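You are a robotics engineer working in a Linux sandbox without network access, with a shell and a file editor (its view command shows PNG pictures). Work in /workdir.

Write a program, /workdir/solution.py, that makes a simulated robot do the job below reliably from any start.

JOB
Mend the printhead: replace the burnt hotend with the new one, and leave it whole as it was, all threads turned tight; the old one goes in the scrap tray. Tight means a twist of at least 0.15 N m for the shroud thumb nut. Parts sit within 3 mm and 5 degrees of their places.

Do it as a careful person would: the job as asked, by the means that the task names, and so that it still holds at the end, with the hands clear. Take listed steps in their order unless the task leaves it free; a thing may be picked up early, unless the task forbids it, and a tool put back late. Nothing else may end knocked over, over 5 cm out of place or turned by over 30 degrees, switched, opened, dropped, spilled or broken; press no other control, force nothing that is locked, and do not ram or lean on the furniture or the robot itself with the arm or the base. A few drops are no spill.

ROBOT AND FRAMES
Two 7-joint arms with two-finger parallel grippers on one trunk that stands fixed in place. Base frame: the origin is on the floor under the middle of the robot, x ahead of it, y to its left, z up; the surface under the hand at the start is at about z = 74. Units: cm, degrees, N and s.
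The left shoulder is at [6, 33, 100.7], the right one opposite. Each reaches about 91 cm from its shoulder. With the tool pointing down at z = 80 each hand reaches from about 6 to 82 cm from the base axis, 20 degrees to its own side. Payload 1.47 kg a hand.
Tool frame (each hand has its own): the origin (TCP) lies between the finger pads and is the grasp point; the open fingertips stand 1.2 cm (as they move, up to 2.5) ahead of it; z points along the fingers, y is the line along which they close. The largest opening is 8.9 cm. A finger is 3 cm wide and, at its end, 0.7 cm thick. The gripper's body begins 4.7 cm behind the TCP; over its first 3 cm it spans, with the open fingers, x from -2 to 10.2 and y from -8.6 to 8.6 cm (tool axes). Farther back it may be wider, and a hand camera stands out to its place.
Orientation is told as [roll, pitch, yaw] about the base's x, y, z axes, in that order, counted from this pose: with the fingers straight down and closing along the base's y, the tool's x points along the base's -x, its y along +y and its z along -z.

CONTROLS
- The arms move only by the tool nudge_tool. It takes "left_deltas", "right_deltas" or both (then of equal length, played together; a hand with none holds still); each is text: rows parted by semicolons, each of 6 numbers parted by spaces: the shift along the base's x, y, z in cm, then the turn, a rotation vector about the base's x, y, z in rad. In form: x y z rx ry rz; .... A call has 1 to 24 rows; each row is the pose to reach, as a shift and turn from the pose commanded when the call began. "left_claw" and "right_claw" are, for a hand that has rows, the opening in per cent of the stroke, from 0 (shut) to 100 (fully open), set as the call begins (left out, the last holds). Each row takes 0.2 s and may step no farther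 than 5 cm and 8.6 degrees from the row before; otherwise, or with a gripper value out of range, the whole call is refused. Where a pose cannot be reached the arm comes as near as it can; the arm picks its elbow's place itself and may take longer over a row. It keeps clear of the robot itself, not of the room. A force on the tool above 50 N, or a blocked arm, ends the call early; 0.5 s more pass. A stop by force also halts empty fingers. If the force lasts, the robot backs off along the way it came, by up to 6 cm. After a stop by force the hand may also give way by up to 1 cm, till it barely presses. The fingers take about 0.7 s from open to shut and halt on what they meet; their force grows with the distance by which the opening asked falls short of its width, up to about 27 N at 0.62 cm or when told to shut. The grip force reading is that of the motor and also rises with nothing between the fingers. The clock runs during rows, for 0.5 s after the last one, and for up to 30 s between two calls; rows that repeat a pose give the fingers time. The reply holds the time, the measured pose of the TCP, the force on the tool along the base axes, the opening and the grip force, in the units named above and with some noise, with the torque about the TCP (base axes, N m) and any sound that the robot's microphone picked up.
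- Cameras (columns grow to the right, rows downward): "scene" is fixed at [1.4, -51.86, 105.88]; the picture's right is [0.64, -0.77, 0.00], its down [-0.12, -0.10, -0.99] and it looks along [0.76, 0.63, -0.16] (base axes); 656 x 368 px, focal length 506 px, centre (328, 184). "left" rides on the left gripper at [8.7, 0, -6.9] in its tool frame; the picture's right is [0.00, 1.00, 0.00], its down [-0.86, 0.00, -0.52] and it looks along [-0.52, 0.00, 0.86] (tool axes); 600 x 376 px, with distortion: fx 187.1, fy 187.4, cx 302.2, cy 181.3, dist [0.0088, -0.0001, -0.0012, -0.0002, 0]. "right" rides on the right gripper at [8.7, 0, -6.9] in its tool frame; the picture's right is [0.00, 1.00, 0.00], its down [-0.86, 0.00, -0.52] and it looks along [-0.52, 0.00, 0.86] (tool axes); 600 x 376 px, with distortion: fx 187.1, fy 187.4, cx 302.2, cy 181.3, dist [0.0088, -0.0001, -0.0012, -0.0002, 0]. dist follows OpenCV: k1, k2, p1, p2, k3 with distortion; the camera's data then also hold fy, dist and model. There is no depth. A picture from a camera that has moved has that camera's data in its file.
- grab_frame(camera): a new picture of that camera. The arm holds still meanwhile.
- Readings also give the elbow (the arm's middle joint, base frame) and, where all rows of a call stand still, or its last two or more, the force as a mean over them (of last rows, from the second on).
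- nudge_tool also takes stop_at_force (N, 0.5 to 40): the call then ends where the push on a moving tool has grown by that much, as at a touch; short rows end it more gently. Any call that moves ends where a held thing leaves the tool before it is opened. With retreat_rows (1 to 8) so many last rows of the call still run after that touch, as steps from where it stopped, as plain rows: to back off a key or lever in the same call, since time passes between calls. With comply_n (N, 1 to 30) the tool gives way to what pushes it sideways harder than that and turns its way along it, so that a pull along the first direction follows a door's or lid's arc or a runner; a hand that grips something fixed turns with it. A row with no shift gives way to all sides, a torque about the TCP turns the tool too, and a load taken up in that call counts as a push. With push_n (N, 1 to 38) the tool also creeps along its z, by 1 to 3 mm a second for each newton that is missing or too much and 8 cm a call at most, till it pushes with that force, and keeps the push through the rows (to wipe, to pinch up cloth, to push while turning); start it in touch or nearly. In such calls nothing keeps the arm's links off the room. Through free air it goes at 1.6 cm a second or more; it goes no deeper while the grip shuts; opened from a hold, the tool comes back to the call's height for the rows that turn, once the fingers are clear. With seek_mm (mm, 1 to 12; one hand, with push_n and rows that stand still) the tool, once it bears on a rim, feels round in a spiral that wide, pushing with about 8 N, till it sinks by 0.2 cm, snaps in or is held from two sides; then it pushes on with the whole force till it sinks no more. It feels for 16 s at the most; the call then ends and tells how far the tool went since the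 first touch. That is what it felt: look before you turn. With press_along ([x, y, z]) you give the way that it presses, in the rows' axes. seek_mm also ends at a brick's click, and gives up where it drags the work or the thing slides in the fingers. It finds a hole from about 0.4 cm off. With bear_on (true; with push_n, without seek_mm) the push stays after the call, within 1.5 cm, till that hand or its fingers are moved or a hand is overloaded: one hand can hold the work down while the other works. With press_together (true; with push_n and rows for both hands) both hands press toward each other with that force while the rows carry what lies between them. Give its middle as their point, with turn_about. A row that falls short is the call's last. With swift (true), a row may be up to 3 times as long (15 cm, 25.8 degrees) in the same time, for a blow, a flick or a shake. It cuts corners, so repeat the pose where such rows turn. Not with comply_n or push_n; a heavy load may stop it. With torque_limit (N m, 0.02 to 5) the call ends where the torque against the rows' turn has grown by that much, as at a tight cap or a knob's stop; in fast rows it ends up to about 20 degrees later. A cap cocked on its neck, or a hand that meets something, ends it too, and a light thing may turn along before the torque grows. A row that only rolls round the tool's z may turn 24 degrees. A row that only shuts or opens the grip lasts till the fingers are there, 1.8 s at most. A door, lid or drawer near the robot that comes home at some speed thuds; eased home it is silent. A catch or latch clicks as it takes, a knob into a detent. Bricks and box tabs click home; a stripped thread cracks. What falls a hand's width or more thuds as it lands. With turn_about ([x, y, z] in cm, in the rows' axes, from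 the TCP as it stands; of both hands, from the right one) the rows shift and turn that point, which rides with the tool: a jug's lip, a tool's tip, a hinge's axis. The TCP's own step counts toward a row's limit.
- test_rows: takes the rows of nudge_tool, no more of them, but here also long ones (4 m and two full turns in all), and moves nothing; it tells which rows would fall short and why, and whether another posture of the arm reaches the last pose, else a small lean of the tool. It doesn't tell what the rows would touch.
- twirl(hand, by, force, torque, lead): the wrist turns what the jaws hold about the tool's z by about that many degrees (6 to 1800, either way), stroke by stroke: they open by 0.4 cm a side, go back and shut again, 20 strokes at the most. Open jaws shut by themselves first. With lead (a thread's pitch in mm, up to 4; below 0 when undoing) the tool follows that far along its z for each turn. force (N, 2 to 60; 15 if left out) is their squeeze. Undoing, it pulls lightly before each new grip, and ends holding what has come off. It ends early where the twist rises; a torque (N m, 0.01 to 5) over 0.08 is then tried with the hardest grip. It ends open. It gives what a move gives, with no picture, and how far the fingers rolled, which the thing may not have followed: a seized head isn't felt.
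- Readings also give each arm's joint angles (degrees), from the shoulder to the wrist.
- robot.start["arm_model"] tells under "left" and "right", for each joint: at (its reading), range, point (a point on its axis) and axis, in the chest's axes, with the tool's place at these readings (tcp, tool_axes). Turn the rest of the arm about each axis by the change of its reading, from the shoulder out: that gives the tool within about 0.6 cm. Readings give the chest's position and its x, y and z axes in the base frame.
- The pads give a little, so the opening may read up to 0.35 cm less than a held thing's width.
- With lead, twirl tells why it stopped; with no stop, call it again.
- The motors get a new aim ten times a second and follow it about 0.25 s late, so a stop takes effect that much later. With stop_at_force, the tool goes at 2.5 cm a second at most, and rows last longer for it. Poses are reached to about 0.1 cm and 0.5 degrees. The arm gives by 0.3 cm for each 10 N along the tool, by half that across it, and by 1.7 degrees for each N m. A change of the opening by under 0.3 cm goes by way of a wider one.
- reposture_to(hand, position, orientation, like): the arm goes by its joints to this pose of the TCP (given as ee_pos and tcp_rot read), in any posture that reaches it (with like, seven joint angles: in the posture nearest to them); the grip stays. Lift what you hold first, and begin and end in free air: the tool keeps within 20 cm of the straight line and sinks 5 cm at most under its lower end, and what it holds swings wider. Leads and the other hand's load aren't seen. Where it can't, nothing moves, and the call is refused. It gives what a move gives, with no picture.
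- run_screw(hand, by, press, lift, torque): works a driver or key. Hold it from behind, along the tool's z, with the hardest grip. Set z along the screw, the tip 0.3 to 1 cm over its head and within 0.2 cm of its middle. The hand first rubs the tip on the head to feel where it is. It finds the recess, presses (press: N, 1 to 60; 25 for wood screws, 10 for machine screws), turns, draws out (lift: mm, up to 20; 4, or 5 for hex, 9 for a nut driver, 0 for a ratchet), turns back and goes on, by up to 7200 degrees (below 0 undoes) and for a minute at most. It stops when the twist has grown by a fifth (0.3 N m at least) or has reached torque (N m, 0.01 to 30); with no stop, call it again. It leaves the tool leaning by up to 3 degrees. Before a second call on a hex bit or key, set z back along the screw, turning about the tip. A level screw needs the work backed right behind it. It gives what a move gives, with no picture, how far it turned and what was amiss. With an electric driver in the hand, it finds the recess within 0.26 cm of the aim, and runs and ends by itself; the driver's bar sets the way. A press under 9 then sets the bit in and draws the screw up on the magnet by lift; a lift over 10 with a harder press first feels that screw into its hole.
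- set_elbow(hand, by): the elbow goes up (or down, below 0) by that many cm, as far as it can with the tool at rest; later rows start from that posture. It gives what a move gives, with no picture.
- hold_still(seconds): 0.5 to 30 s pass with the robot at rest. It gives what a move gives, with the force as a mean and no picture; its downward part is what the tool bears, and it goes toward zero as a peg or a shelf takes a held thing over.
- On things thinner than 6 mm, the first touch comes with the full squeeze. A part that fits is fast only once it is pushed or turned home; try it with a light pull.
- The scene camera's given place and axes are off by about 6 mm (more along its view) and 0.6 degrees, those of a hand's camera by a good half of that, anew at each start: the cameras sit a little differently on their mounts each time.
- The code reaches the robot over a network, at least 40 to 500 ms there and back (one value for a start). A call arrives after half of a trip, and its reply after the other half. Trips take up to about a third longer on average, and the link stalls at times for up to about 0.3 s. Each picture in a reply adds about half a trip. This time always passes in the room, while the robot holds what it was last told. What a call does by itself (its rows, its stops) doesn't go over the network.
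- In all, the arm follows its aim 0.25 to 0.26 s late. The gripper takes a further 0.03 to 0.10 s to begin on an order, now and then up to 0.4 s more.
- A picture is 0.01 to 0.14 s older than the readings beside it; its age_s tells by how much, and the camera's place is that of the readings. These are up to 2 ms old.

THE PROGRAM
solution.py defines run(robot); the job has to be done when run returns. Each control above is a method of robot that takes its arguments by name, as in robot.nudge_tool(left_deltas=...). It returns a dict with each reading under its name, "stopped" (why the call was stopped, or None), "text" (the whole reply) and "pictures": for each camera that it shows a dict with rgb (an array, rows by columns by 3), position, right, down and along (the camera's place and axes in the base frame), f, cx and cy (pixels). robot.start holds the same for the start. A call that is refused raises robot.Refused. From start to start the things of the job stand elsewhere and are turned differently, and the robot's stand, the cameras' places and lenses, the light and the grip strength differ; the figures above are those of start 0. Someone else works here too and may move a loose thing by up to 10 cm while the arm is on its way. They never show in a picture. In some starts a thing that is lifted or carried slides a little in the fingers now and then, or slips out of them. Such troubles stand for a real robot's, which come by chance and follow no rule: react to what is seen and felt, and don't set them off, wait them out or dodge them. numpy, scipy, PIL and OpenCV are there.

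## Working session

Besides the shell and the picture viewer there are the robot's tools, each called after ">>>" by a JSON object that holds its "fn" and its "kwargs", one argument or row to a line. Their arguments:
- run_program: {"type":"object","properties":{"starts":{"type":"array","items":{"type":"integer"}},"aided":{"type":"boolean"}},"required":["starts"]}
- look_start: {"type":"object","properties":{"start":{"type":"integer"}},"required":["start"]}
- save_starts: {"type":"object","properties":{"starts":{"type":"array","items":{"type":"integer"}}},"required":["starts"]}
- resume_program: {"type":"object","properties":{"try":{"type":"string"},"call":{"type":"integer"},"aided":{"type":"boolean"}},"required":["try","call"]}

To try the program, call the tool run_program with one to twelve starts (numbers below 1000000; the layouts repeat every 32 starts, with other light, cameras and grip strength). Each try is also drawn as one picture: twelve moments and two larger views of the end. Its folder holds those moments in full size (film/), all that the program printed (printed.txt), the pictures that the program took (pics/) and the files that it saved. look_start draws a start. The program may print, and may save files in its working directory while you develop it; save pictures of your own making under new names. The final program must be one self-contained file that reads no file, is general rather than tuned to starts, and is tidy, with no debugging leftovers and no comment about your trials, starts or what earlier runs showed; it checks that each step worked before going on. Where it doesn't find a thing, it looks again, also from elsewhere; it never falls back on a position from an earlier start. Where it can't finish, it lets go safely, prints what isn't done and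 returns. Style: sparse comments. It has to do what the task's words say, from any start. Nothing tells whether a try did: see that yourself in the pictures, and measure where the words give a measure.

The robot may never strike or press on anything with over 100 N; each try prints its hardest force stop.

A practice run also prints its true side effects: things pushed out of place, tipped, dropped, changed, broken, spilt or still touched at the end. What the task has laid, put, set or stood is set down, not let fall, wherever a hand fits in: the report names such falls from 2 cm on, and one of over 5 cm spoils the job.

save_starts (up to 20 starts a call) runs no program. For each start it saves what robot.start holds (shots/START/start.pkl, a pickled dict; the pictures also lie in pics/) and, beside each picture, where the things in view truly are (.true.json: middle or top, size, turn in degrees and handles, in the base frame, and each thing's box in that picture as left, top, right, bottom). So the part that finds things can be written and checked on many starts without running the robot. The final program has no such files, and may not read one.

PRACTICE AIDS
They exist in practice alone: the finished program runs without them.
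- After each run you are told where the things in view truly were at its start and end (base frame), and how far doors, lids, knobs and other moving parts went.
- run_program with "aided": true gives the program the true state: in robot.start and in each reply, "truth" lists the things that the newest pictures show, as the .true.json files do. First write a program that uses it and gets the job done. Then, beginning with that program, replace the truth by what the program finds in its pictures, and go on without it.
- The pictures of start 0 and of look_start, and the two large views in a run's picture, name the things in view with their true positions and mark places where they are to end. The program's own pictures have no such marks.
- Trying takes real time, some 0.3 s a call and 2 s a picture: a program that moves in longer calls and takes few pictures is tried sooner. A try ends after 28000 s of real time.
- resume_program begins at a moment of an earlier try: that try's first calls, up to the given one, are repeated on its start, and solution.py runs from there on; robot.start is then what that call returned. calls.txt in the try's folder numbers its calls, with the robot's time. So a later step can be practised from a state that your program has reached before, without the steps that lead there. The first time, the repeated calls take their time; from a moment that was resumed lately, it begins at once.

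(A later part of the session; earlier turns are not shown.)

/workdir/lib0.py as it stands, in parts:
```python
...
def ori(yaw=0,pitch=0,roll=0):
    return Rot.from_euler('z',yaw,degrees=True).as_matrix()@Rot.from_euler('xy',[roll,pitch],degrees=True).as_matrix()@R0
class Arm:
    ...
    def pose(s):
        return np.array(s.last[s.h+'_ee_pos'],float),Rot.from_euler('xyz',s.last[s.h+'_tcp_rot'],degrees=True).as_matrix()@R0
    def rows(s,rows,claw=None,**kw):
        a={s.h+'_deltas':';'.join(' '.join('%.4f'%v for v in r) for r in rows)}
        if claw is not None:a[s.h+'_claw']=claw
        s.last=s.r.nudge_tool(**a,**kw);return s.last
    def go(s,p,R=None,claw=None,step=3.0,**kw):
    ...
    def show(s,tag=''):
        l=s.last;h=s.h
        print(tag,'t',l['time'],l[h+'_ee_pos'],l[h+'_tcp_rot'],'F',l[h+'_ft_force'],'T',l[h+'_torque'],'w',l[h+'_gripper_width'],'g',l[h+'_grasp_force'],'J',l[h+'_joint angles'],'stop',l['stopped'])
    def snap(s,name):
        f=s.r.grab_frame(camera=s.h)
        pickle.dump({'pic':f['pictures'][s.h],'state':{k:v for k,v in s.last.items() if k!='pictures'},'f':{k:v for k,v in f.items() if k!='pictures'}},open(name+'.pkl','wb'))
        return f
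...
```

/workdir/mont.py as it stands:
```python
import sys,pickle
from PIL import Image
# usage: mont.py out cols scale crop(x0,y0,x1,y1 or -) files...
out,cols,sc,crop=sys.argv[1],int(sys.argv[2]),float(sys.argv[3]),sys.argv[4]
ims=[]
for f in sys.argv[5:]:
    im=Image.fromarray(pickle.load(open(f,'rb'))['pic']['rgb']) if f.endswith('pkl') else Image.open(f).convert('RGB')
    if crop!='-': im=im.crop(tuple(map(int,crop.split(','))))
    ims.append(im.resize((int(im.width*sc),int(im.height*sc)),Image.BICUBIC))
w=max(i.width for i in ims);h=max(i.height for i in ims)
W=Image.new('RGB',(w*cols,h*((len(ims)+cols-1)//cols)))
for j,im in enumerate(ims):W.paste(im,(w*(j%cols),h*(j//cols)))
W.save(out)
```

View /workdir/v/a.png

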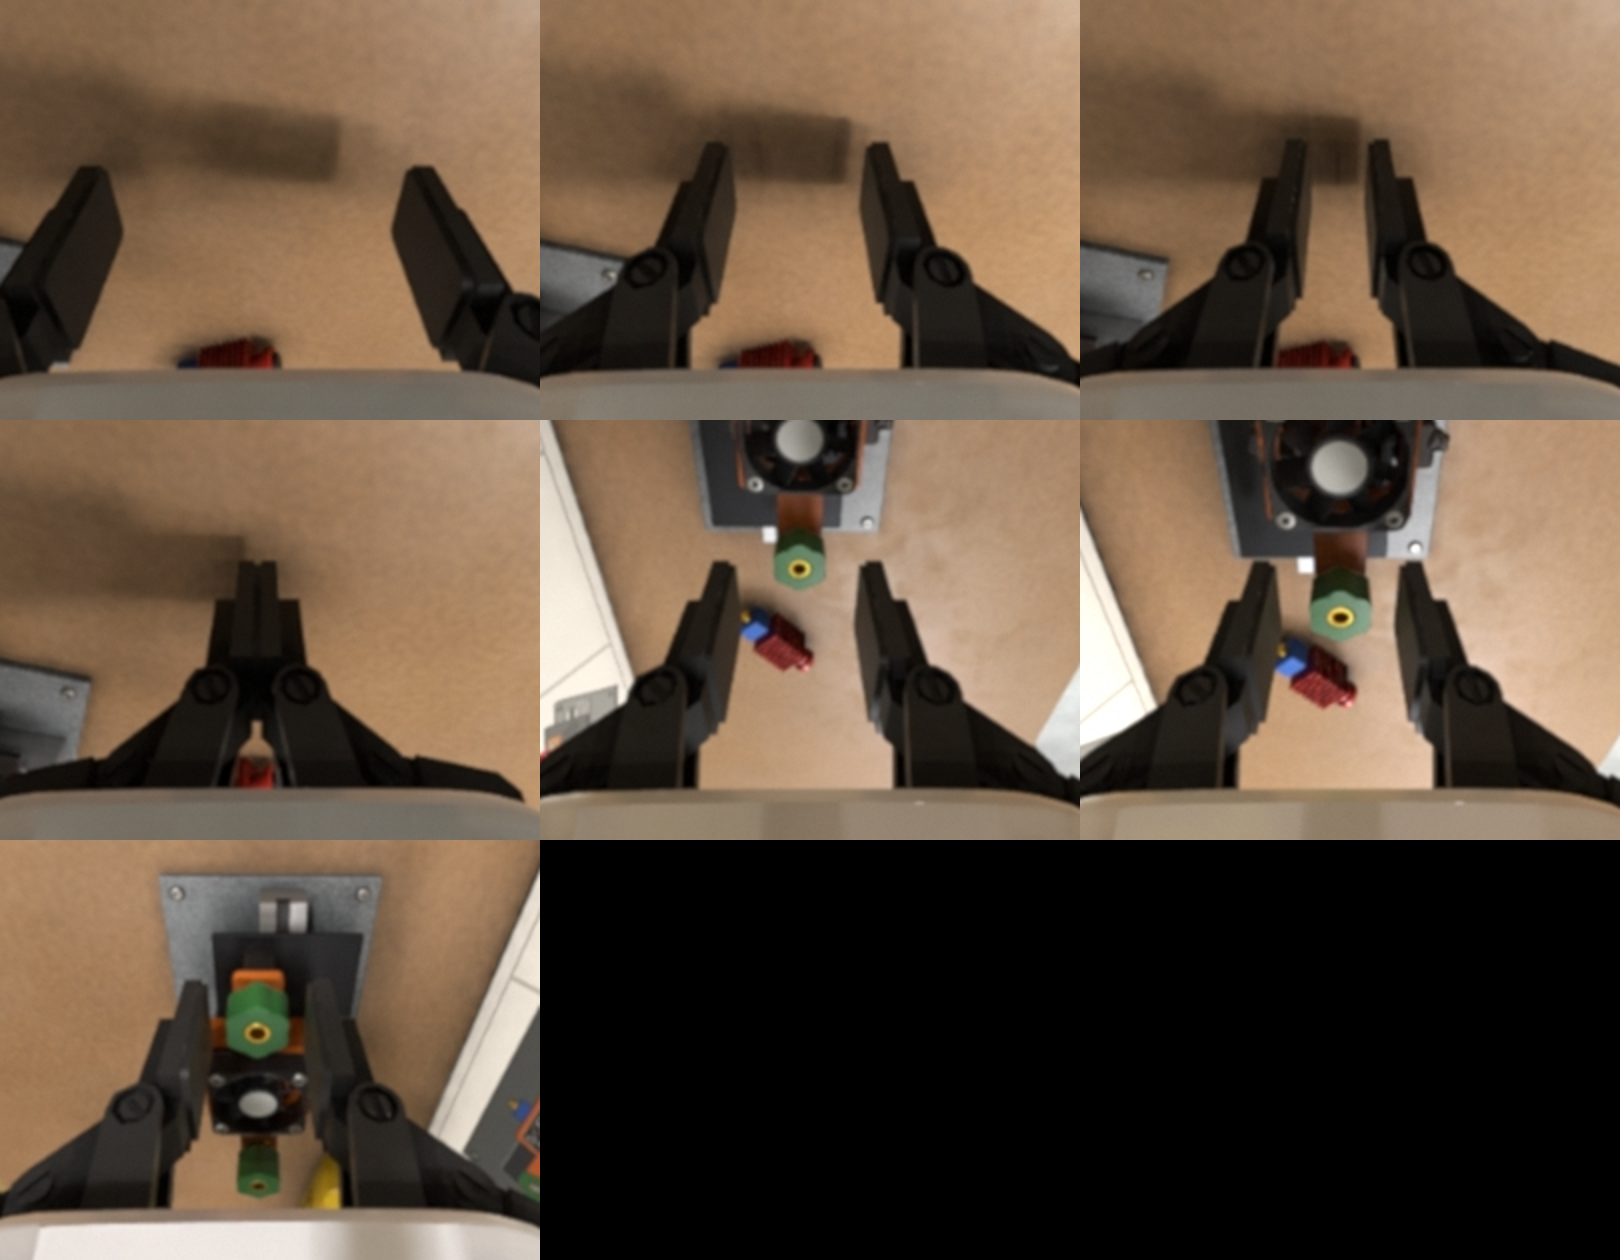

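```bash
cd /workdir && python3 - <<'E'
s=open('lib0.py').read()
s=s.replace("        print(tag,'t',l['time'],l[h+'_ee_pos'],l[h+'_tcp_rot'],'F',l[h+'_ft_force'],'T',l[h+'_torque'],'w',l[h+'_gripper_width'],'g',l[h+'_grasp_force'],'J',l[h+'_joint angles'],'stop',l['stopped'])",
"""        ex={k:v for k,v in l.items() if not k.startswith(('left_','right_','chest')) and k not in('text','truth','pictures','time','stopped') and 'joints allow' not in k}
        log(tag,'t',l['time'],l[h+'_ee_pos'],l[h+'_tcp_rot'],'F',l.get(h+'_mean force',l[h+'_ft_force']),'Tz',l[h+'_torque'][2],'w',l[h+'_gripper_width'],'g',l[h+'_grasp_force'],'J7',l[h+'_joint angles'][6],(l['stopped'] or '')[:110],ex or '')""")
s+='''
def log(*a):
    with open('log.txt','a') as f: print(*a,file=f)
def tr(f,*names):
    for t in f['truth']:
        if any(n in t['name'] for n in names): log('   ',t['name'],t.get('centre'),t.get('yaw'),t.get('tilt'),t.get('foot_top_z'))
'''
open('lib0.py','w').write(s)
E
cat > exp3.py <<'E'
def run(robot):
    a=Arm(robot,'left');a.last=robot.hold_still(seconds=0.5)
    for k in range(8):
        a.last=robot.twirl(hand='left',by=-360,force=30,lead=-0.8);a.show('tw');f=a.snap('n%d'%k);tr(f,'nut')
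        if a.last['left_grasp_force']>3:break
    log(a.last['text'][-400:])
    p,R=a.pose()
    a.go(p+[0,0,2.5]);a.show();f=a.snap('up');tr(f,'nut')
    a.go(p+[0,0,2.5],ori(180));a.go(p+[0,0,2.5],ori(90));a.show();f=a.snap('up2');tr(f,'nut')
    a.go(p+[-3,0,2.5],ori(10));a.show();f=a.snap('up3');tr(f,'nut')
E
cat lib0.py exp3.py > solution.py; tail -2 runs/004_start0/calls.txt
```

```text
38 80.6 s twirl
39 80.8 s grab_frame
```

>>> {"fn": "resume_program", "kwargs": {
  "try": "004_start0",
  "call": 39,
  "aided": true
}}

```text
start 0: the program ran to its end; ended at 276 s after 20 calls; force stops 0; side effects: ph nut0 is still touched; picture: runs/005_start0/film.png
truly, at the start (base frame, cm): new hotend middle [68.1, 21.1, 75.1], turned 43.0 degrees; fan shroud middle [66.5, 5.5, 79.1], turned -90.0 degrees; shroud thumb nut middle [66.5, 10.3, 80.4], turned -90.0 degrees; shroud thumb nut middle [66.5, 0.7, 80.4], turned -90.0 degrees; burnt hotend middle [66.2, 5.5, 78.0], turned -90.0 degrees; scrap top [75.1, -16.0, 74.4], turned -101.0 degrees; stepper driver module middle [48.4, 55.0, 75.9], turned 90.0 degrees; stepper driver module middle [44.2, 55.0, 75.9], turned -90.0 degrees; scrap tray middle [75.1, -16.0, 75.4], turned -101.0 degrees
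truly, at the end (base frame, cm): new hotend middle [68.1, 21.1, 75.1], turned 43.0 degrees; fan shroud middle [66.5, 5.5, 79.1], turned -90.0 degrees; shroud thumb nut middle [63.5, 10.4, 83.9], turned -175.0 degrees; shroud thumb nut middle [66.5, 0.7, 80.4], turned -90.0 degrees; burnt hotend middle [66.2, 5.5, 78.0], turned -90.0 degrees; scrap top [75.1, -16.0, 74.4], turned -101.0 degrees; leaflet middle [88.4, 14.6, 87.3], turned -91.0 degrees; scrap tray middle [75.1, -16.0, 75.4], turned -101.0 degrees
```

```bash
cd /workdir && R=runs/005_start0; grep -v "0.7, 80.4" $R/log.txt; ls $R;  python3 mont.py v/a.png 3 2.5 210,120,400,290 $R/n{0,2,4}.pkl $R/up*.pkl
```

```text
tw t 114.7 [66.51, 10.32, 82.71] [-0.3, -0.3, -89.6] F [-0.04, 0.01, -0.02] Tz 0.03 w 3.29 g 0.1 J7 96.0  {'fingers rolled': -360.0, 'strokes': 3}
    shroud thumb nut [66.5, 10.3, 80.5] -90.0 0 [79.7, 81.4]
tw t 147.3 [66.51, 10.36, 82.79] [-0.1, -0.5, -89.8] F [0.01, -0.06, -0.05] Tz -0.01 w 3.29 g 0.1 J7 99.6  {'fingers rolled': -360.0, 'strokes': 3}
    shroud thumb nut [66.5, 10.3, 80.6] -90.0 0 [79.8, 81.5]
tw t 180.5 [66.49, 10.35, 82.9] [0.5, -0.6, -90.0] F [0.09, -0.11, 0.08] Tz -0.01 w 3.29 g 0.1 J7 101.6  {'fingers rolled': -360.0, 'strokes': 3}
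    shroud thumb nut [66.5, 10.3, 80.7] -91.0 0 [79.8, 81.5]
tw t 213.2 [66.45, 10.33, 83.01] [0.7, -1.0, -89.9] F [-0.17, 0.03, -0.33] Tz -0.01 w 3.29 g 0.1 J7 102.7  {'fingers rolled': -360.0, 'strokes': 3}
    shroud thumb nut [66.5, 10.3, 80.8] -92.0 0 [79.9, 81.6]
tw t 246.0 [66.43, 10.41, 83.17] [1.1, -0.9, -89.5] F [0.07, -0.03, 0.01] Tz 0.03 w 3.29 g 0.1 J7 103.8  {'fingers rolled': -360.0, 'strokes': 3}
    shroud thumb nut [66.5, 10.3, 80.9] -95.0 0 [80.0, 81.7]
tw t 263.6 [66.44, 10.41, 83.72] [0.0, -1.5, -29.5] F [-0.2, -0.2, 0.2] Tz -0.01 w 2.17 g 26.8 J7 159.4 it has come off its thread and is still held {'fingers rolled': -240.0, 'strokes': 2}
    shroud thumb nut [66.5, 10.4, 81.4] 145.0 3 [80.5, 82.3]
force: [0.5, -0.1, 0.2]
right_torque: [0.03, -0.04, -0.02]
right_gripper_width: 8.86
right_grasp_force: 0.1
right_joint angles: [65.5, -20.2, -36.1, 117.7, -12.0, 79.1, -146.6]
right_elbow: [6.28, -40.03, 129.64]
chest position: [-0.02, 0.0, 100.7]
chest axes: [[1.0, 0.0, 0.0], [0.0, 1.0, 0.0], [0.0, 0.0, 1.0]]
fingers rolled: -240.0
strokes: 2
stopped: it has come off its thread and is still held
 t 264.9 [66.42, 10.46, 86.27] [0.0, -1.5, -29.6] F [0.8, -1.4, -0.4] Tz 0.01 w 2.17 g 21.8 J7 159.9  
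    shroud thumb nut [66.5, 10.5, 83.9] 145.0 3 [83.0, 84.8]
 t 272.8 [66.39, 10.36, 86.22] [-0.3, 0.1, 89.8] F [0.0, 0.5, 0.1] Tz 0.01 w 2.17 g 27.1 J7 -62.7  
    shroud thumb nut [66.4, 10.3, 83.9] -96.0 2 [83.0, 84.8]
 t 275.6 [63.49, 10.37, 86.23] [0.1, 0.0, 10.0] F [0.1, 0.9, 0.6] Tz 0.0 w 2.17 g 26.9 J7 -135.3  
    shroud thumb nut [63.5, 10.4, 83.9] -175.0 2 [83.0, 84.8]
calls.txt
film
film.png
log.txt
n0.pkl
n1.pkl
n2.pkl
n3.pkl
n4.pkl
n5.pkl
pics
printed.txt
solution.py
up.pkl
up2.pkl
up3.pkl
```

View /workdir/v/a.png

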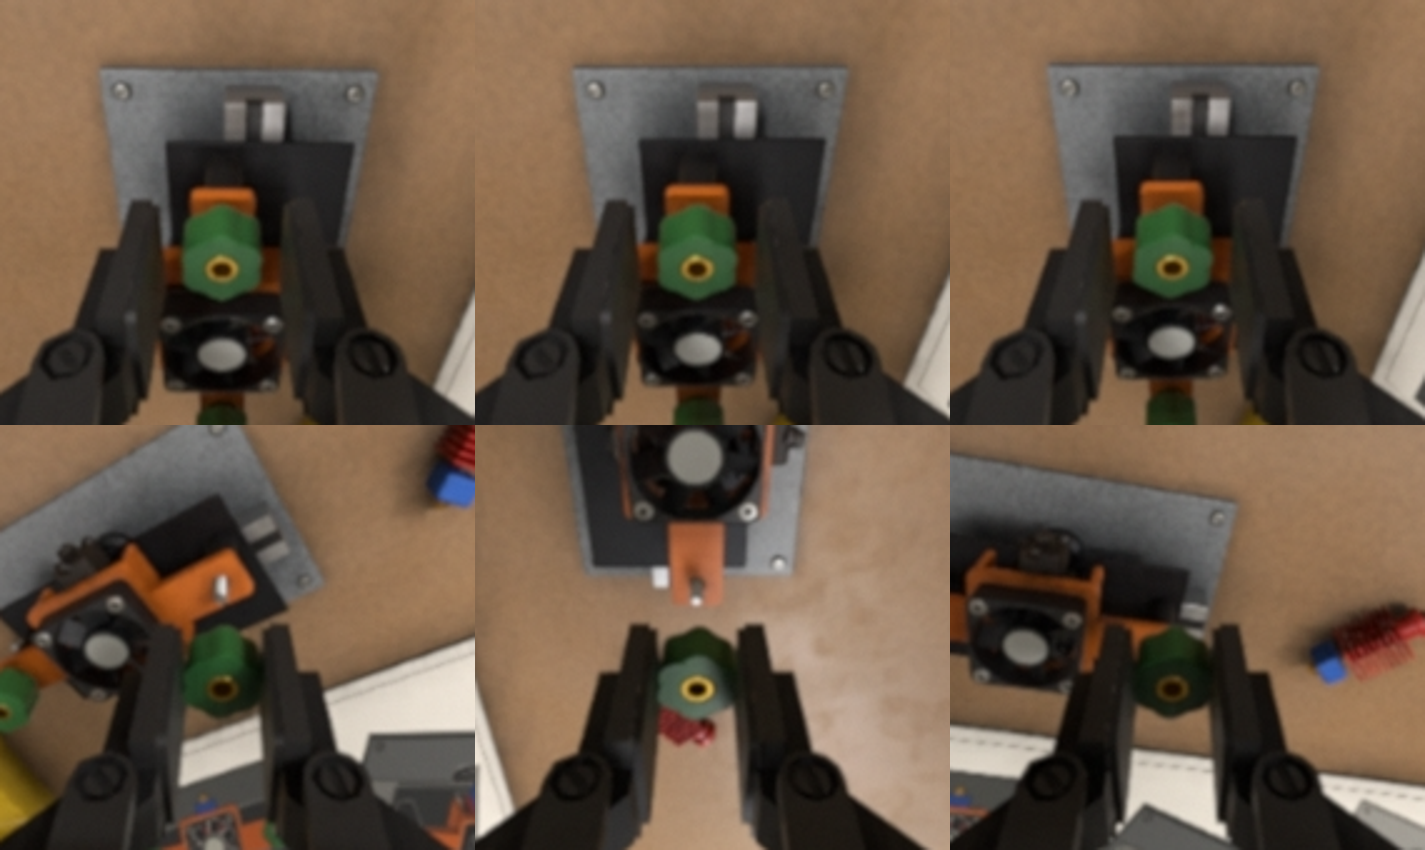

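```bash
cd /workdir
cat > exp4.py <<'E'
def run(robot):
    a=Arm(robot,'left')
    T=np.array([66.5,10.3,86.]);R=ori(90)
    a.go(T+[0,0,3],R,claw=40);a.show('A')
    for k in range(3):
        a.last=robot.hold_still(seconds=0.5);a.show('hold')
    for k in range(6):
        a.go(T,R);a.show('it')
    for k in range(8):
        a.rows([[0.03,0,0,0,0,0]]);a.show('x+.03')
    for k in range(8):
        a.rows([[0,-0.03,0,0,0,0]]);a.show('y-.03')
    for k in range(8):
        a.rows([[0,0,-0.1,0,0,0]]);a.show('z-.1')
    for k in range(4):
        a.rows([[0,0,0,0,0,0]]*2);a.show('0')
E
cat lib0.py exp4.py > solution.py; tail -2 runs/005_start0/calls.txt
```

```text
58 275.6 s nudge_tool
59 275.8 s grab_frame
```

>>> {"fn": "run_program", "kwargs": {
  "starts": [0]
}}

```text
start 0: the program ran to its end; ended at 37 s after 38 calls; force stops 0; side effects: none; picture: runs/006_start0/film.png
truly, at the start (base frame, cm): new hotend middle [68.1, 21.1, 75.1], turned 43.0 degrees; fan shroud middle [66.5, 5.5, 79.1], turned -90.0 degrees; shroud thumb nut middle [66.5, 10.3, 80.4], turned -90.0 degrees; shroud thumb nut middle [66.5, 0.7, 80.4], turned -90.0 degrees; burnt hotend middle [66.2, 5.5, 78.0], turned -90.0 degrees; scrap top [75.1, -16.0, 74.4], turned -101.0 degrees; stepper driver module middle [48.4, 55.0, 75.9], turned 90.0 degrees; stepper driver module middle [44.2, 55.0, 75.9], turned -90.0 degrees; scrap tray middle [75.1, -16.0, 75.4], turned -101.0 degrees
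truly, at the end (base frame, cm): new hotend middle [68.1, 21.1, 75.1], turned 43.0 degrees; fan shroud middle [66.5, 5.5, 79.1], turned -90.0 degrees; shroud thumb nut middle [66.5, 10.3, 80.4], turned -90.0 degrees; shroud thumb nut middle [66.5, 0.7, 80.4], turned -90.0 degrees; burnt hotend middle [66.2, 5.5, 78.0], turned -90.0 degrees; scrap top [75.1, -16.0, 74.4], turned -101.0 degrees; leaflet middle [88.4, 14.6, 87.3], turned -91.0 degrees; scrap tray middle [75.1, -16.0, 75.4], turned -101.0 degrees
```

```bash
cd /workdir && cut -c1-70 runs/006_start0/log.txt
```

```text
A t 3.0 [66.53, 10.27, 88.99] [0.1, -0.1, 89.9] F [0.1, 0.8, 0.8] Tz -
hold t 4.2 [66.5, 10.28, 88.99] [0.0, -0.1, 89.8] F [-0.02, -0.14, -0.
hold t 5.3 [66.5, 10.28, 88.99] [0.1, -0.1, 89.8] F [0.02, -0.07, 0.03
hold t 6.5 [66.5, 10.28, 88.99] [0.0, -0.1, 89.8] F [0.3, 0.56, -0.24]
it t 7.5 [66.52, 10.32, 85.96] [0.1, -0.1, 90.3] F [-0.3, 0.7, 0.2] Tz
it t 8.3 [66.52, 10.3, 85.97] [-0.3, 0.3, 89.8] F [-0.8, 0.5, 0.2] Tz 
it t 9.2 [66.38, 10.33, 85.99] [0.1, -0.1, 90.2] F [0.5, 0.5, -0.9] Tz
it t 10.2 [66.58, 10.24, 86.05] [0.0, 0.0, 89.8] F [0.4, 0.6, -0.6] Tz
it t 11.1 [66.54, 10.31, 86.05] [0.0, 0.0, 90.2] F [-0.4, -0.4, 0.7] T
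it t 11.9 [66.54, 10.3, 86.01] [0.1, 0.0, 90.2] F [0.2, -0.6, 0.7] Tz 
x+.03 t 12.8 [66.54, 10.3, 86.02] [0.1, 0.0, 90.2] F [-0.2, -0.9, 0.6]
x+.03 t 13.6 [66.54, 10.3, 86.02] [0.1, 0.0, 90.2] F [-0.3, -0.2, -0.2
x+.03 t 14.5 [66.54, 10.3, 86.02] [0.1, 0.0, 90.2] F [0.2, 0.8, -0.9] 
x+.03 t 15.3 [66.54, 10.3, 86.02] [0.1, 0.0, 90.2] F [1.4, -0.2, 0.2] 
x+.03 t 16.2 [66.54, 10.3, 86.02] [0.1, 0.0, 90.2] F [-0.4, 0.8, 0.7] 
x+.03 t 17.0 [66.62, 10.27, 85.95] [0.1, 0.0, 90.2] F [-0.8, -0.1, -0.
x+.03 t 17.9 [66.62, 10.28, 85.97] [0.1, 0.0, 90.2] F [0.2, 0.2, -0.5]
x+.03 t 18.7 [66.7, 10.34, 85.96] [0.1, 0.0, 90.2] F [-0.4, -0.5, 0.0]
y-.03 t 19.6 [66.7, 10.35, 85.96] [0.1, 0.0, 90.2] F [-0.4, 1.3, 0.0] 
y-.03 t 20.4 [66.75, 10.26, 85.95] [0.1, 0.0, 90.2] F [0.4, -0.6, -0.8
y-.03 t 21.2 [66.7, 10.24, 85.95] [0.1, 0.0, 89.8] F [-0.6, -0.4, 0.2]
y-.03 t 22.1 [66.71, 10.23, 85.95] [0.1, 0.0, 89.7] F [-0.6, -0.6, -0.
y-.03 t 23.1 [66.71, 10.17, 85.93] [0.1, 0.0, 89.7] F [0.8, -0.5, 0.0]
y-.03 t 24.0 [66.72, 10.2, 85.96] [0.1, 0.0, 89.7] F [-0.3, -0.3, 0.3]
y-.03 t 24.8 [66.69, 10.03, 85.97] [0.1, 0.0, 89.7] F [0.6, 0.7, -0.8]
y-.03 t 25.7 [66.7, 10.04, 85.98] [0.1, 0.0, 89.7] F [0.0, -0.4, -0.6]
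z-.1 t 26.5 [66.71, 10.06, 85.85] [0.1, 0.0, 89.7] F [0.3, -0.1, 0.8] 
z-.1 t 27.4 [66.69, 10.03, 85.76] [0.1, 0.0, 89.7] F [-0.8, 0.0, 0.0] 
z-.1 t 28.2 [66.68, 10.04, 85.76] [0.1, 0.0, 89.7] F [0.2, -0.1, -0.8]
z-.1 t 29.1 [66.69, 10.03, 85.56] [0.1, 0.0, 89.7] F [0.7, 0.3, 0.3] T
z-.1 t 29.9 [66.7, 10.04, 85.47] [0.1, 0.0, 89.7] F [-0.4, 0.0, -0.6] 
z-.1 t 30.8 [66.71, 10.04, 85.34] [0.1, 0.0, 89.7] F [-0.9, -1.1, 0.1]
z-.1 t 31.6 [66.71, 10.04, 85.28] [0.1, 0.0, 89.7] F [-0.5, 0.3, 0.0] 
z-.1 t 32.5 [66.7, 10.05, 85.26] [0.1, 0.0, 89.7] F [0.1, -0.3, -0.1] 
0 t 33.5 [66.7, 10.05, 85.26] [0.1, 0.0, 89.7] F [0.04, 0.03, -0.33] T
0 t 34.5 [66.7, 10.05, 85.26] [0.1, 0.0, 89.7] F [0.05, -0.15, 0.02] T
0 t 35.6 [66.7, 10.05, 85.26] [0.1, 0.0, 89.7] F [0.1, 0.07, 0.04] Tz 
0 t 36.6 [66.7, 10.05, 85.26] [0.1, 0.0, 89.7] F [-0.31, -0.04, -0.18]
```

```bash
cd /workdir
cat >> lib0.py <<'E'
def fine(a,p,R,tol=0.06,n=6):
    for k in range(n):
        q,Rc=a.pose()
        e=np.array(p)-q;w=Rot.from_matrix(R@Rc.T).as_rotvec()
        if np.linalg.norm(e[:2])<tol and abs(e[2])<0.15 and np.degrees(np.linalg.norm(w))<0.7:return
        g=1 if np.linalg.norm(e)>0.25 else 0.6
        a.rows([np.r_[e*g,w*g]])
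def down(a,d,f=4,step=0.15,**kw):
    n=int(min(24,np.ceil(d/step)))
    return a.rows([[0,0,-d*(i+1)/n,0,0,0] for i in range(n)],stop_at_force=f,**kw)
def claw(a,c):
    a.rows([[0]*6]*2,claw=c)
def up(a,d,**kw):
    p,R=a.pose();a.go(p+[0,0,d],step=1,**kw)
def look(a,name,*n):
    a.show(name);f=a.snap(name);tr(f,*n);return f
E
cat > exp5.py <<'E'
def run(robot):
    a=Arm(robot,'left');a.last=robot.hold_still(seconds=0.5)
    a.go([54,14,86],ori(20));a.go([54,14,78],ori(20));look(a,'p0','nut')
    down(a,2);a.show('set');claw(a,40);up(a,3);look(a,'p1','nut')
    a.go([54,14,86],ori(20));look(a,'p2')
    a.go([66.5,0.7,86],ori(90));a.go([66.5,0.7,82.5],ori(90));fine(a,[66.5,0.7,82.5],ori(90));look(a,'q0')
    for k in range(3):
        a.last=robot.twirl(hand='left',by=-1800,force=30,lead=-0.8);look(a,'q1','nut')
        if a.last['stopped']:break
    up(a,2.5)
    p,R=a.pose();y=a.last['left_tcp_rot'][2]%360
    if y>180:a.go(p,ori(180))
    a.go(p,ori(90))
    a.go([54,20,86],ori(20));a.go([54,20,78],ori(20));down(a,2);a.show('set');claw(a,40);up(a,3);look(a,'q2','nut')
    a.go([54,20,86],ori(20),claw=62)
    a.go([66.5,5.5,86],ori(0));look(a,'s0')
    a.go([66.5,5.5,82.0],ori(0));fine(a,[66.5,5.5,82.05],ori(0));look(a,'s1')
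    claw(a,0);look(a,'s2','shroud')
    up(a,1.2,stop_at_force=10);look(a,'s3','fan','burnt')
    up(a,3);look(a,'s4','fan','burnt')
    a.go([54,3,86],ori(0));a.go([54,3,79.3],ori(0));down(a,2);a.show('set');claw(a,62);up(a,3);look(a,'s5','fan')
    a.go([54,3,86],ori(0),claw=45)
    a.go([66.5,5.5,86],ori(0));look(a,'h0')
    a.go([70,5.5,84],ori(0));look(a,'h1')
    a.go([66.5,5.5,83],ori(0));look(a,'h2')
    a.go([66.5,5.5,83],ori(90));look(a,'h3')
    a.go([66.5,5.5,83],ori(180));look(a,'h4')
    a.go([66.5,5.5,83],ori(90));a.go([66.5,5.5,83],ori(0));look(a,'h5','burnt')
E
cat lib0.py exp5.py > solution.py
```

```text
(no output)
```

>>> {"fn": "resume_program", "kwargs": {
  "try": "005_start0",
  "call": 59,
  "aided": true
}}

```text
start 0: the program ran to its end; ended at 517 s after 60 calls; force stops 0; side effects: none; picture: runs/007_start0/film.png
truly, at the start (base frame, cm): new hotend middle [68.1, 21.1, 75.1], turned 43.0 degrees; fan shroud middle [66.5, 5.5, 79.1], turned -90.0 degrees; shroud thumb nut middle [66.5, 10.3, 80.4], turned -90.0 degrees; shroud thumb nut middle [66.5, 0.7, 80.4], turned -90.0 degrees; burnt hotend middle [66.2, 5.5, 78.0], turned -90.0 degrees; scrap top [75.1, -16.0, 74.4], turned -101.0 degrees; stepper driver module middle [48.4, 55.0, 75.9], turned 90.0 degrees; stepper driver module middle [44.2, 55.0, 75.9], turned -90.0 degrees; scrap tray middle [75.1, -16.0, 75.4], turned -101.0 degrees
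truly, at the end (base frame, cm): new hotend middle [68.1, 21.1, 75.1], turned 43.0 degrees; fan shroud middle [54.1, 3.1, 75.4], turned -90.0 degrees; shroud thumb nut middle [54.0, 13.9, 74.9], turned -166.0 degrees; shroud thumb nut middle [54.0, 19.9, 74.9], turned 14.0 degrees; burnt hotend middle [66.2, 5.5, 78.0], turned -90.0 degrees; scrap top [75.1, -16.0, 74.4], turned -101.0 degrees; leaflet middle [88.4, 14.6, 87.3], turned -91.0 degrees; scrap tray middle [75.1, -16.0, 75.4], turned -101.0 degrees
```

```bash
cd /workdir && R=runs/007_start0; cut -c1-200 $R/log.txt; tail -1 $R/calls.txt; python3 mont.py v/a.png 3 2.4 180,90,430,290 $R/{s1,s3,s5,h0,h1,h2,h3,h4,p1}.pkl
```

```text
p0 t 279.6 [54.02, 13.96, 77.96] [0.2, -0.1, 20.0] F [1.3, 1.6, 0.4] Tz 0.01 w 2.21 g 27.1 J7 -122.4  
    shroud thumb nut [54.0, 13.9, 75.7] -165.0 2 [74.8, 76.5]
    shroud thumb nut [66.5, 0.7, 80.4] -90.0 0 [79.5, 81.2]
set t 282.2 [54.05, 13.85, 77.19] [0.2, -0.1, 20.0] F [-0.1, -0.1, 0.9] Tz 0.0 w 2.21 g 26.9 J7 -121.8 stopped in row 9 (left hand): the force on the tool changed by as much as was asked; the commande
p1 t 284.7 [53.99, 13.9, 80.18] [0.1, -0.1, 20.0] F [-0.8, 0.0, -1.0] Tz 0.01 w 3.56 g 0.1 J7 -123.8  
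    shroud thumb nut [54.0, 13.9, 74.9] -166.0 0 [74.0, 75.7]
    shroud thumb nut [66.5, 0.7, 80.4] -90.0 0 [79.5, 81.2]
p2 t 286.0 [53.93, 13.87, 85.95] [0.1, -0.1, 20.0] F [0.6, 0.0, -0.2] Tz -0.01 w 3.56 g 0.1 J7 -127.5  
q0 t 289.8 [66.48, 0.72, 82.56] [-0.1, -0.1, 89.9] F [0.7, -0.7, 0.7] Tz -0.01 w 3.56 g 0.1 J7 -54.8  
q1 t 354.9 [66.52, 0.7, 82.76] [-0.2, 0.3, -40.1] F [-0.08, 0.03, 0.15] Tz -0.01 w 3.26 g 0.0 J7 159.8  {'fingers rolled': -950.0, 'strokes': 6}
    shroud thumb nut [54.0, 13.9, 74.9] -166.0 0 [74.0, 75.7]
    shroud thumb nut [66.5, 0.7, 80.6] 139.0 0 [79.7, 81.4]
q1 t 428.6 [66.46, 0.8, 82.95] [-0.6, 0.0, -40.1] F [0.0, -0.06, -0.14] Tz -0.01 w 3.26 g 0.1 J7 159.6  {'fingers rolled': -900.0, 'strokes': 6}
    shroud thumb nut [54.0, 13.9, 74.9] -166.0 0 [74.0, 75.7]
    shroud thumb nut [66.5, 0.7, 80.8] -44.0 0 [79.9, 81.6]
q1 t 459.1 [66.5, 0.73, 83.53] [-0.5, -0.2, -39.8] F [-0.7, 0.8, -0.6] Tz 0.03 w 2.19 g 27.0 J7 159.9 it has come off its thread and is still held {'fingers rolled': -360.0, 'strokes': 3}
    shroud thumb nut [54.0, 13.9, 74.9] -166.0 0 [74.0, 75.7]
    shroud thumb nut [66.5, 0.7, 81.3] -45.0 1 [80.5, 82.2]
set t 474.1 [54.06, 19.92, 77.07] [-0.1, 0.3, 20.1] F [0.6, 0.0, 0.0] Tz 0.04 w 2.19 g 26.7 J7 -130.3 stopped in row 9 (left hand): the force on the tool changed by as much as was asked; the commanded
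q2 t 476.6 [54.09, 19.92, 80.06] [-0.1, 0.2, 20.1] F [0.2, -0.1, -0.8] Tz 0.02 w 3.56 g 0.1 J7 -132.4  
    shroud thumb nut [54.0, 13.9, 74.9] -166.0 0 [74.0, 75.7]
    shroud thumb nut [54.0, 19.9, 74.9] 14.0 0 [74.0, 75.7]
s0 t 480.6 [66.45, 5.54, 86.05] [-0.1, 0.2, 0.1] F [-0.7, -0.9, -1.1] Tz 0.01 w 5.49 g 0.1 J7 -143.2  
s1 t 482.9 [66.46, 5.46, 82.07] [0.2, -0.2, 0.1] F [-0.9, -1.0, -0.1] Tz 0.03 w 5.49 g 0.0 J7 -142.1  
s2 t 484.6 [66.52, 5.52, 82.15] [-0.1, 0.1, 0.1] F [-0.32, -0.02, 1.41] Tz -0.02 w 4.0 g 27.0 J7 -142.5  
    fan shroud [66.6, 5.5, 79.1] -90.0 0 [77.7, 80.5]
    shroud thumb nut [54.0, 13.9, 74.9] -166.0 0 [74.0, 75.7]
    shroud thumb nut [54.0, 19.9, 74.9] 14.0 0 [74.0, 75.7]
s3 t 486.1 [66.56, 5.5, 83.28] [-0.1, 0.2, 0.1] F [-1.6, 0.2, -1.0] Tz -0.05 w 4.0 g 26.7 J7 -142.8  
    fan shroud [66.6, 5.5, 80.3] -90.0 0 [78.9, 81.7]
    burnt hotend [66.2, 5.5, 78.0] -90.0 0 [76.9, 79.1]
s4 t 488.3 [66.51, 5.52, 86.21] [-0.1, 0.1, 0.2] F [-0.4, -0.6, -0.8] Tz 0.0 w 4.0 g 26.5 J7 -143.3  
    fan shroud [66.6, 5.5, 83.2] -90.0 0 [81.8, 84.6]
    burnt hotend [66.2, 5.5, 78.0] -90.0 0 [76.9, 79.1]
set t 494.1 [54.13, 3.04, 78.43] [0.3, -0.1, 0.1] F [0.0, -0.8, -0.1] Tz 0.02 w 4.0 g 27.1 J7 -130.2 stopped in row 9 (left hand): the force on the tool changed by as much as was asked; the commanded 
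s5 t 496.6 [54.01, 3.11, 81.42] [0.3, -0.2, 0.1] F [0.2, -0.1, -0.2] Tz 0.01 w 5.44 g 0.0 J7 -131.5  
    fan shroud [54.1, 3.1, 75.4] -90.0 0 [74.0, 76.8]
h0 t 499.7 [66.41, 5.47, 86.03] [0.0, 0.1, 0.0] F [1.0, -0.7, -0.7] Tz 0.0 w 4.03 g 0.2 J7 -143.2  
h1 t 500.9 [70.04, 5.49, 84.03] [0.1, -0.1, 0.0] F [0.3, 0.0, 0.1] Tz 0.03 w 4.03 g 0.0 J7 -146.4  
h2 t 503.0 [66.5, 5.36, 82.95] [0.1, -0.1, 0.1] F [0.0, -0.1, 0.5] Tz -0.01 w 4.03 g 0.0 J7 -142.4  
h3 t 507.2 [66.51, 5.63, 83.01] [-0.1, 0.2, 89.7] F [0.6, 0.2, -0.4] Tz 0.01 w 4.03 g 0.1 J7 -59.6  
h4 t 510.5 [66.42, 5.46, 83.0] [0.1, 0.0, -179.9] F [0.7, 1.5, 0.4] Tz -0.01 w 4.03 g 0.1 J7 24.1  
h5 t 516.9 [66.49, 5.58, 82.86] [-0.2, 0.0, 0.0] F [0.7, 0.3, 0.3] Tz -0.01 w 4.03 g 0.0 J7 -142.6  
    burnt hotend [66.2, 5.5, 78.0] -90.0 0 [76.9, 79.1]
119 517.0 s grab_frame
```

View /workdir/v/a.png

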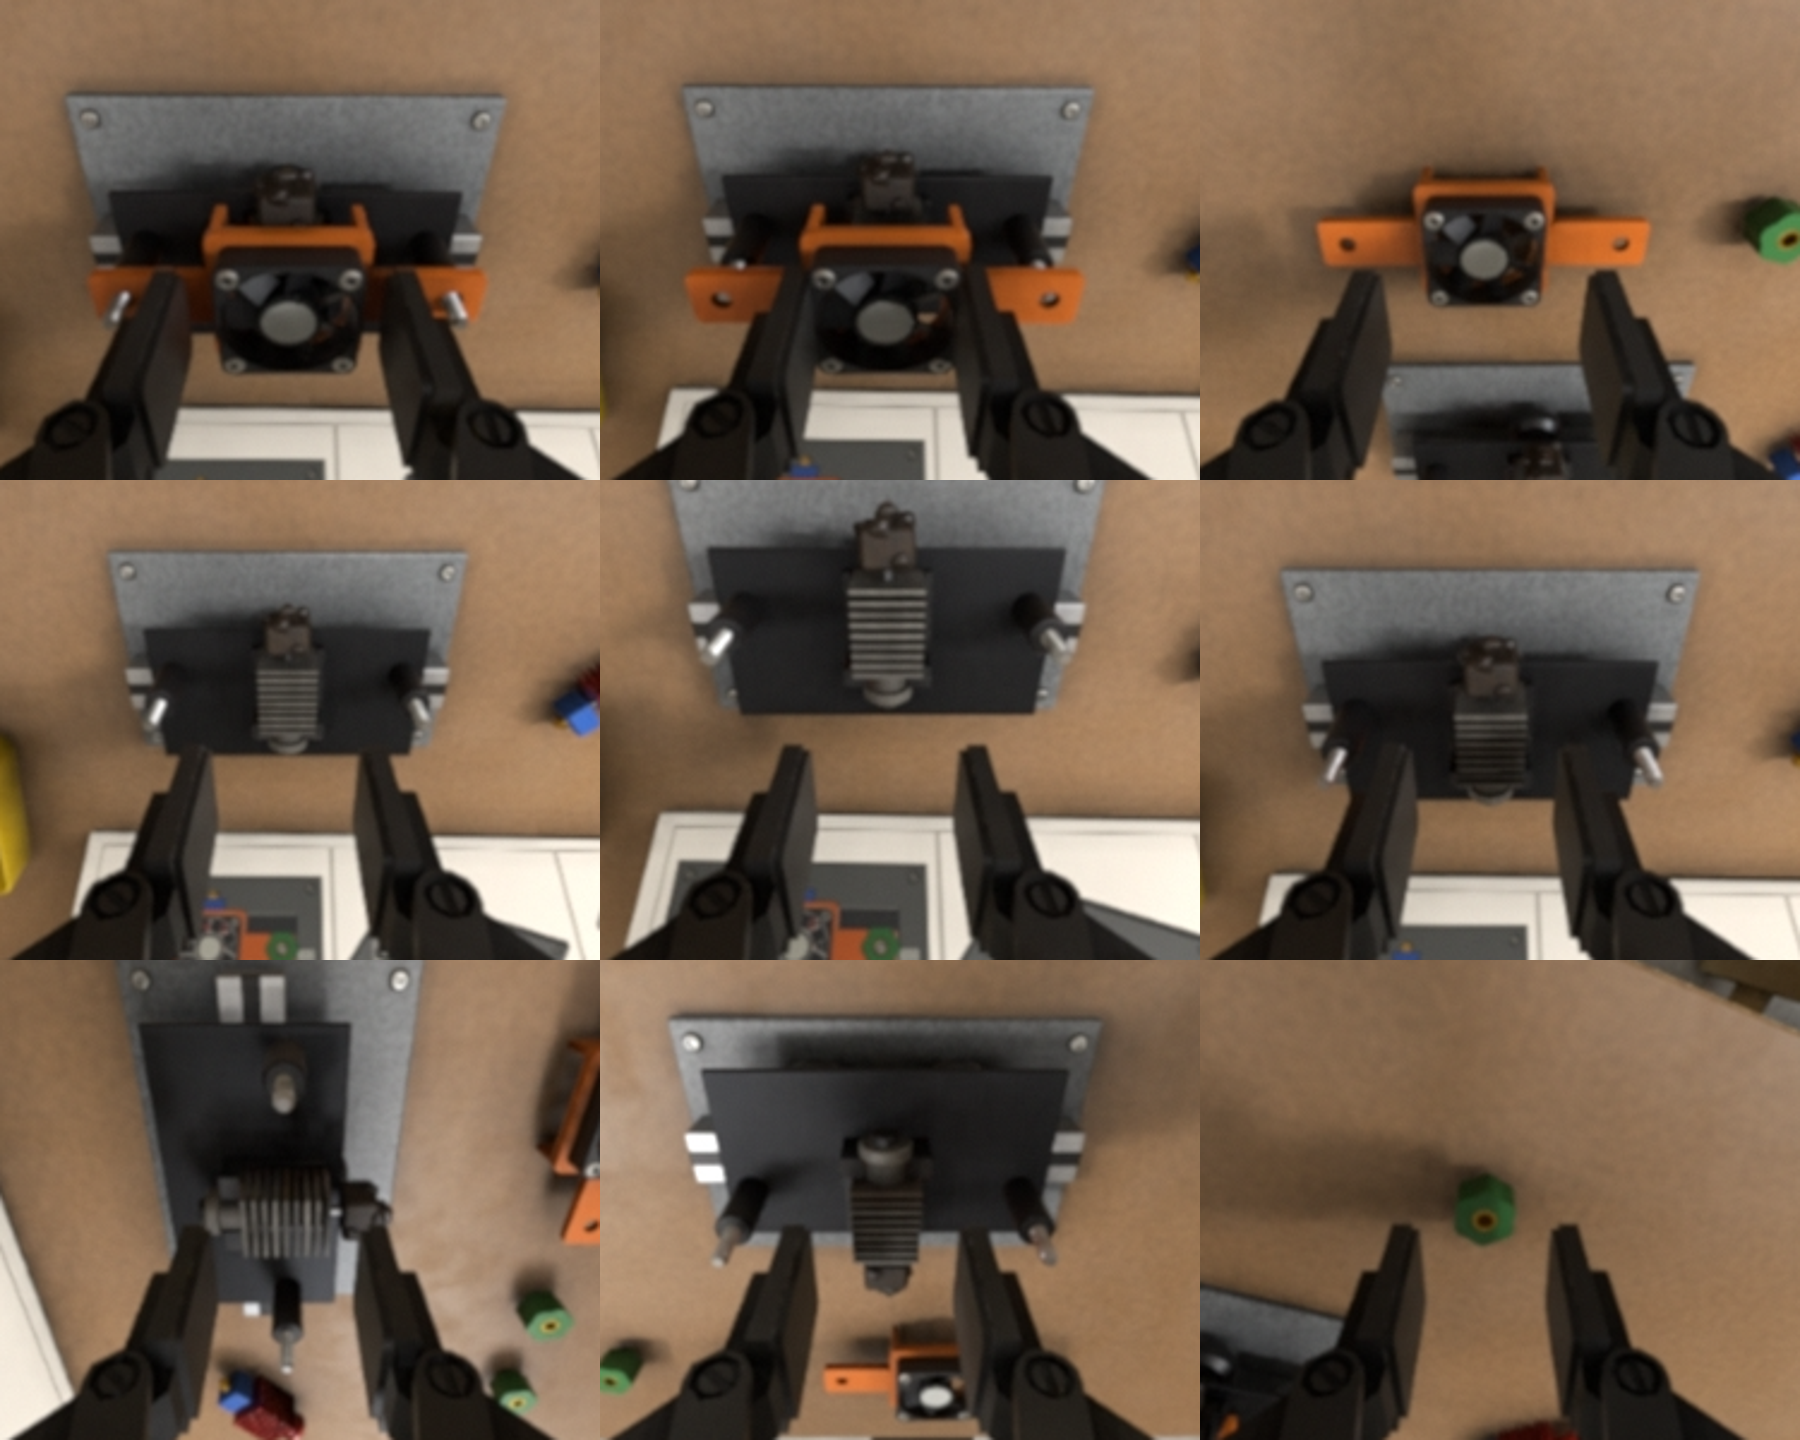

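```bash
cd /workdir
cat > exp6.py <<'E'
def run(robot):
    a=Arm(robot,'left');a.last=robot.hold_still(seconds=0.5)
    a.go([66.5,5.5,80.2],ori(0),stop_at_force=4);fine(a,[66.5,5.5,80.2],ori(0));look(a,'b0')
    claw(a,0);look(a,'b1','burnt')
    a.rows([[0,0,0.1*(i+1),0,0,0] for i in range(15)],stop_at_force=20);look(a,'b2','burnt')
    up(a,4);look(a,'b3','burnt')
    a.go([60,-7,85],ori(0));a.go([60,-7,78.3],ori(0));down(a,2);a.show('set');claw(a,45);up(a,3);look(a,'b4','burnt')
    up(a,5)
    a.go([66.5,5.5,84],ori(0));look(a,'c0')
    a.go([70,5.5,82],ori(0));look(a,'c1')
    a.go([66.5,5.5,83.5],ori(0));a.go([66.5,3.5,83.5],ori(90));look(a,'c2')
    a.go([64,5.5,83.5],ori(180));look(a,'c3')
    a.go([66.5,10,86],ori(100))
    h=np.array([68.1,21.1,75.1])
    a.go(h+[0,0,9],ori(133));look(a,'n0')
    d=np.array([np.cos(np.radians(133)),np.sin(np.radians(133)),0])
    a.go(h+0.3*d+[0,0,4],ori(133));look(a,'n1')
    a.go(h+0.3*d+[0,0,2.2],ori(133));fine(a,h+0.3*d+[0,0,2.2],ori(133));look(a,'n2')
    claw(a,0);up(a,9);look(a,'n3','new')
    a.go([66.5,5.5,85],ori(0));look(a,'n4','new')
    a.go([66.5,5.5,82],ori(0));fine(a,[66.5,5.5,82],ori(0));look(a,'n5','new')
E
cat lib0.py exp6.py > solution.py
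```

```text
(no output)
```

>>> {"fn": "resume_program", "kwargs": {
  "try": "007_start0",
  "call": 119,
  "aided": true
}}

```text
start 0: the program ran to its end; ended at 563 s after 41 calls; force stops 1, the hardest at 50 N; side effects: ph hot end is still touched; picture: runs/008_start0/film.png
truly, at the start (base frame, cm): new hotend middle [68.1, 21.1, 75.1], turned 43.0 degrees; fan shroud middle [66.5, 5.5, 79.1], turned -90.0 degrees; shroud thumb nut middle [66.5, 10.3, 80.4], turned -90.0 degrees; shroud thumb nut middle [66.5, 0.7, 80.4], turned -90.0 degrees; burnt hotend middle [66.2, 5.5, 78.0], turned -90.0 degrees; scrap top [75.1, -16.0, 74.4], turned -101.0 degrees; stepper driver module middle [48.4, 55.0, 75.9], turned 90.0 degrees; stepper driver module middle [44.2, 55.0, 75.9], turned -90.0 degrees; scrap tray middle [75.1, -16.0, 75.4], turned -101.0 degrees
truly, at the end (base frame, cm): new hotend middle [66.3, 5.5, 79.9], turned -90.0 degrees; fan shroud middle [54.0, 3.0, 75.4], turned -90.0 degrees; shroud thumb nut middle [54.0, 13.9, 74.9], turned -166.0 degrees; shroud thumb nut middle [54.0, 19.8, 74.9], turned 11.0 degrees; burnt hotend middle [67.3, -5.7, 75.1], turned 146.0 degrees; scrap top [75.1, -16.0, 74.4], turned -101.0 degrees; leaflet middle [88.4, 14.6, 87.3], turned -91.0 degrees; scrap tray middle [75.1, -16.0, 75.4], turned -101.0 degrees
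```

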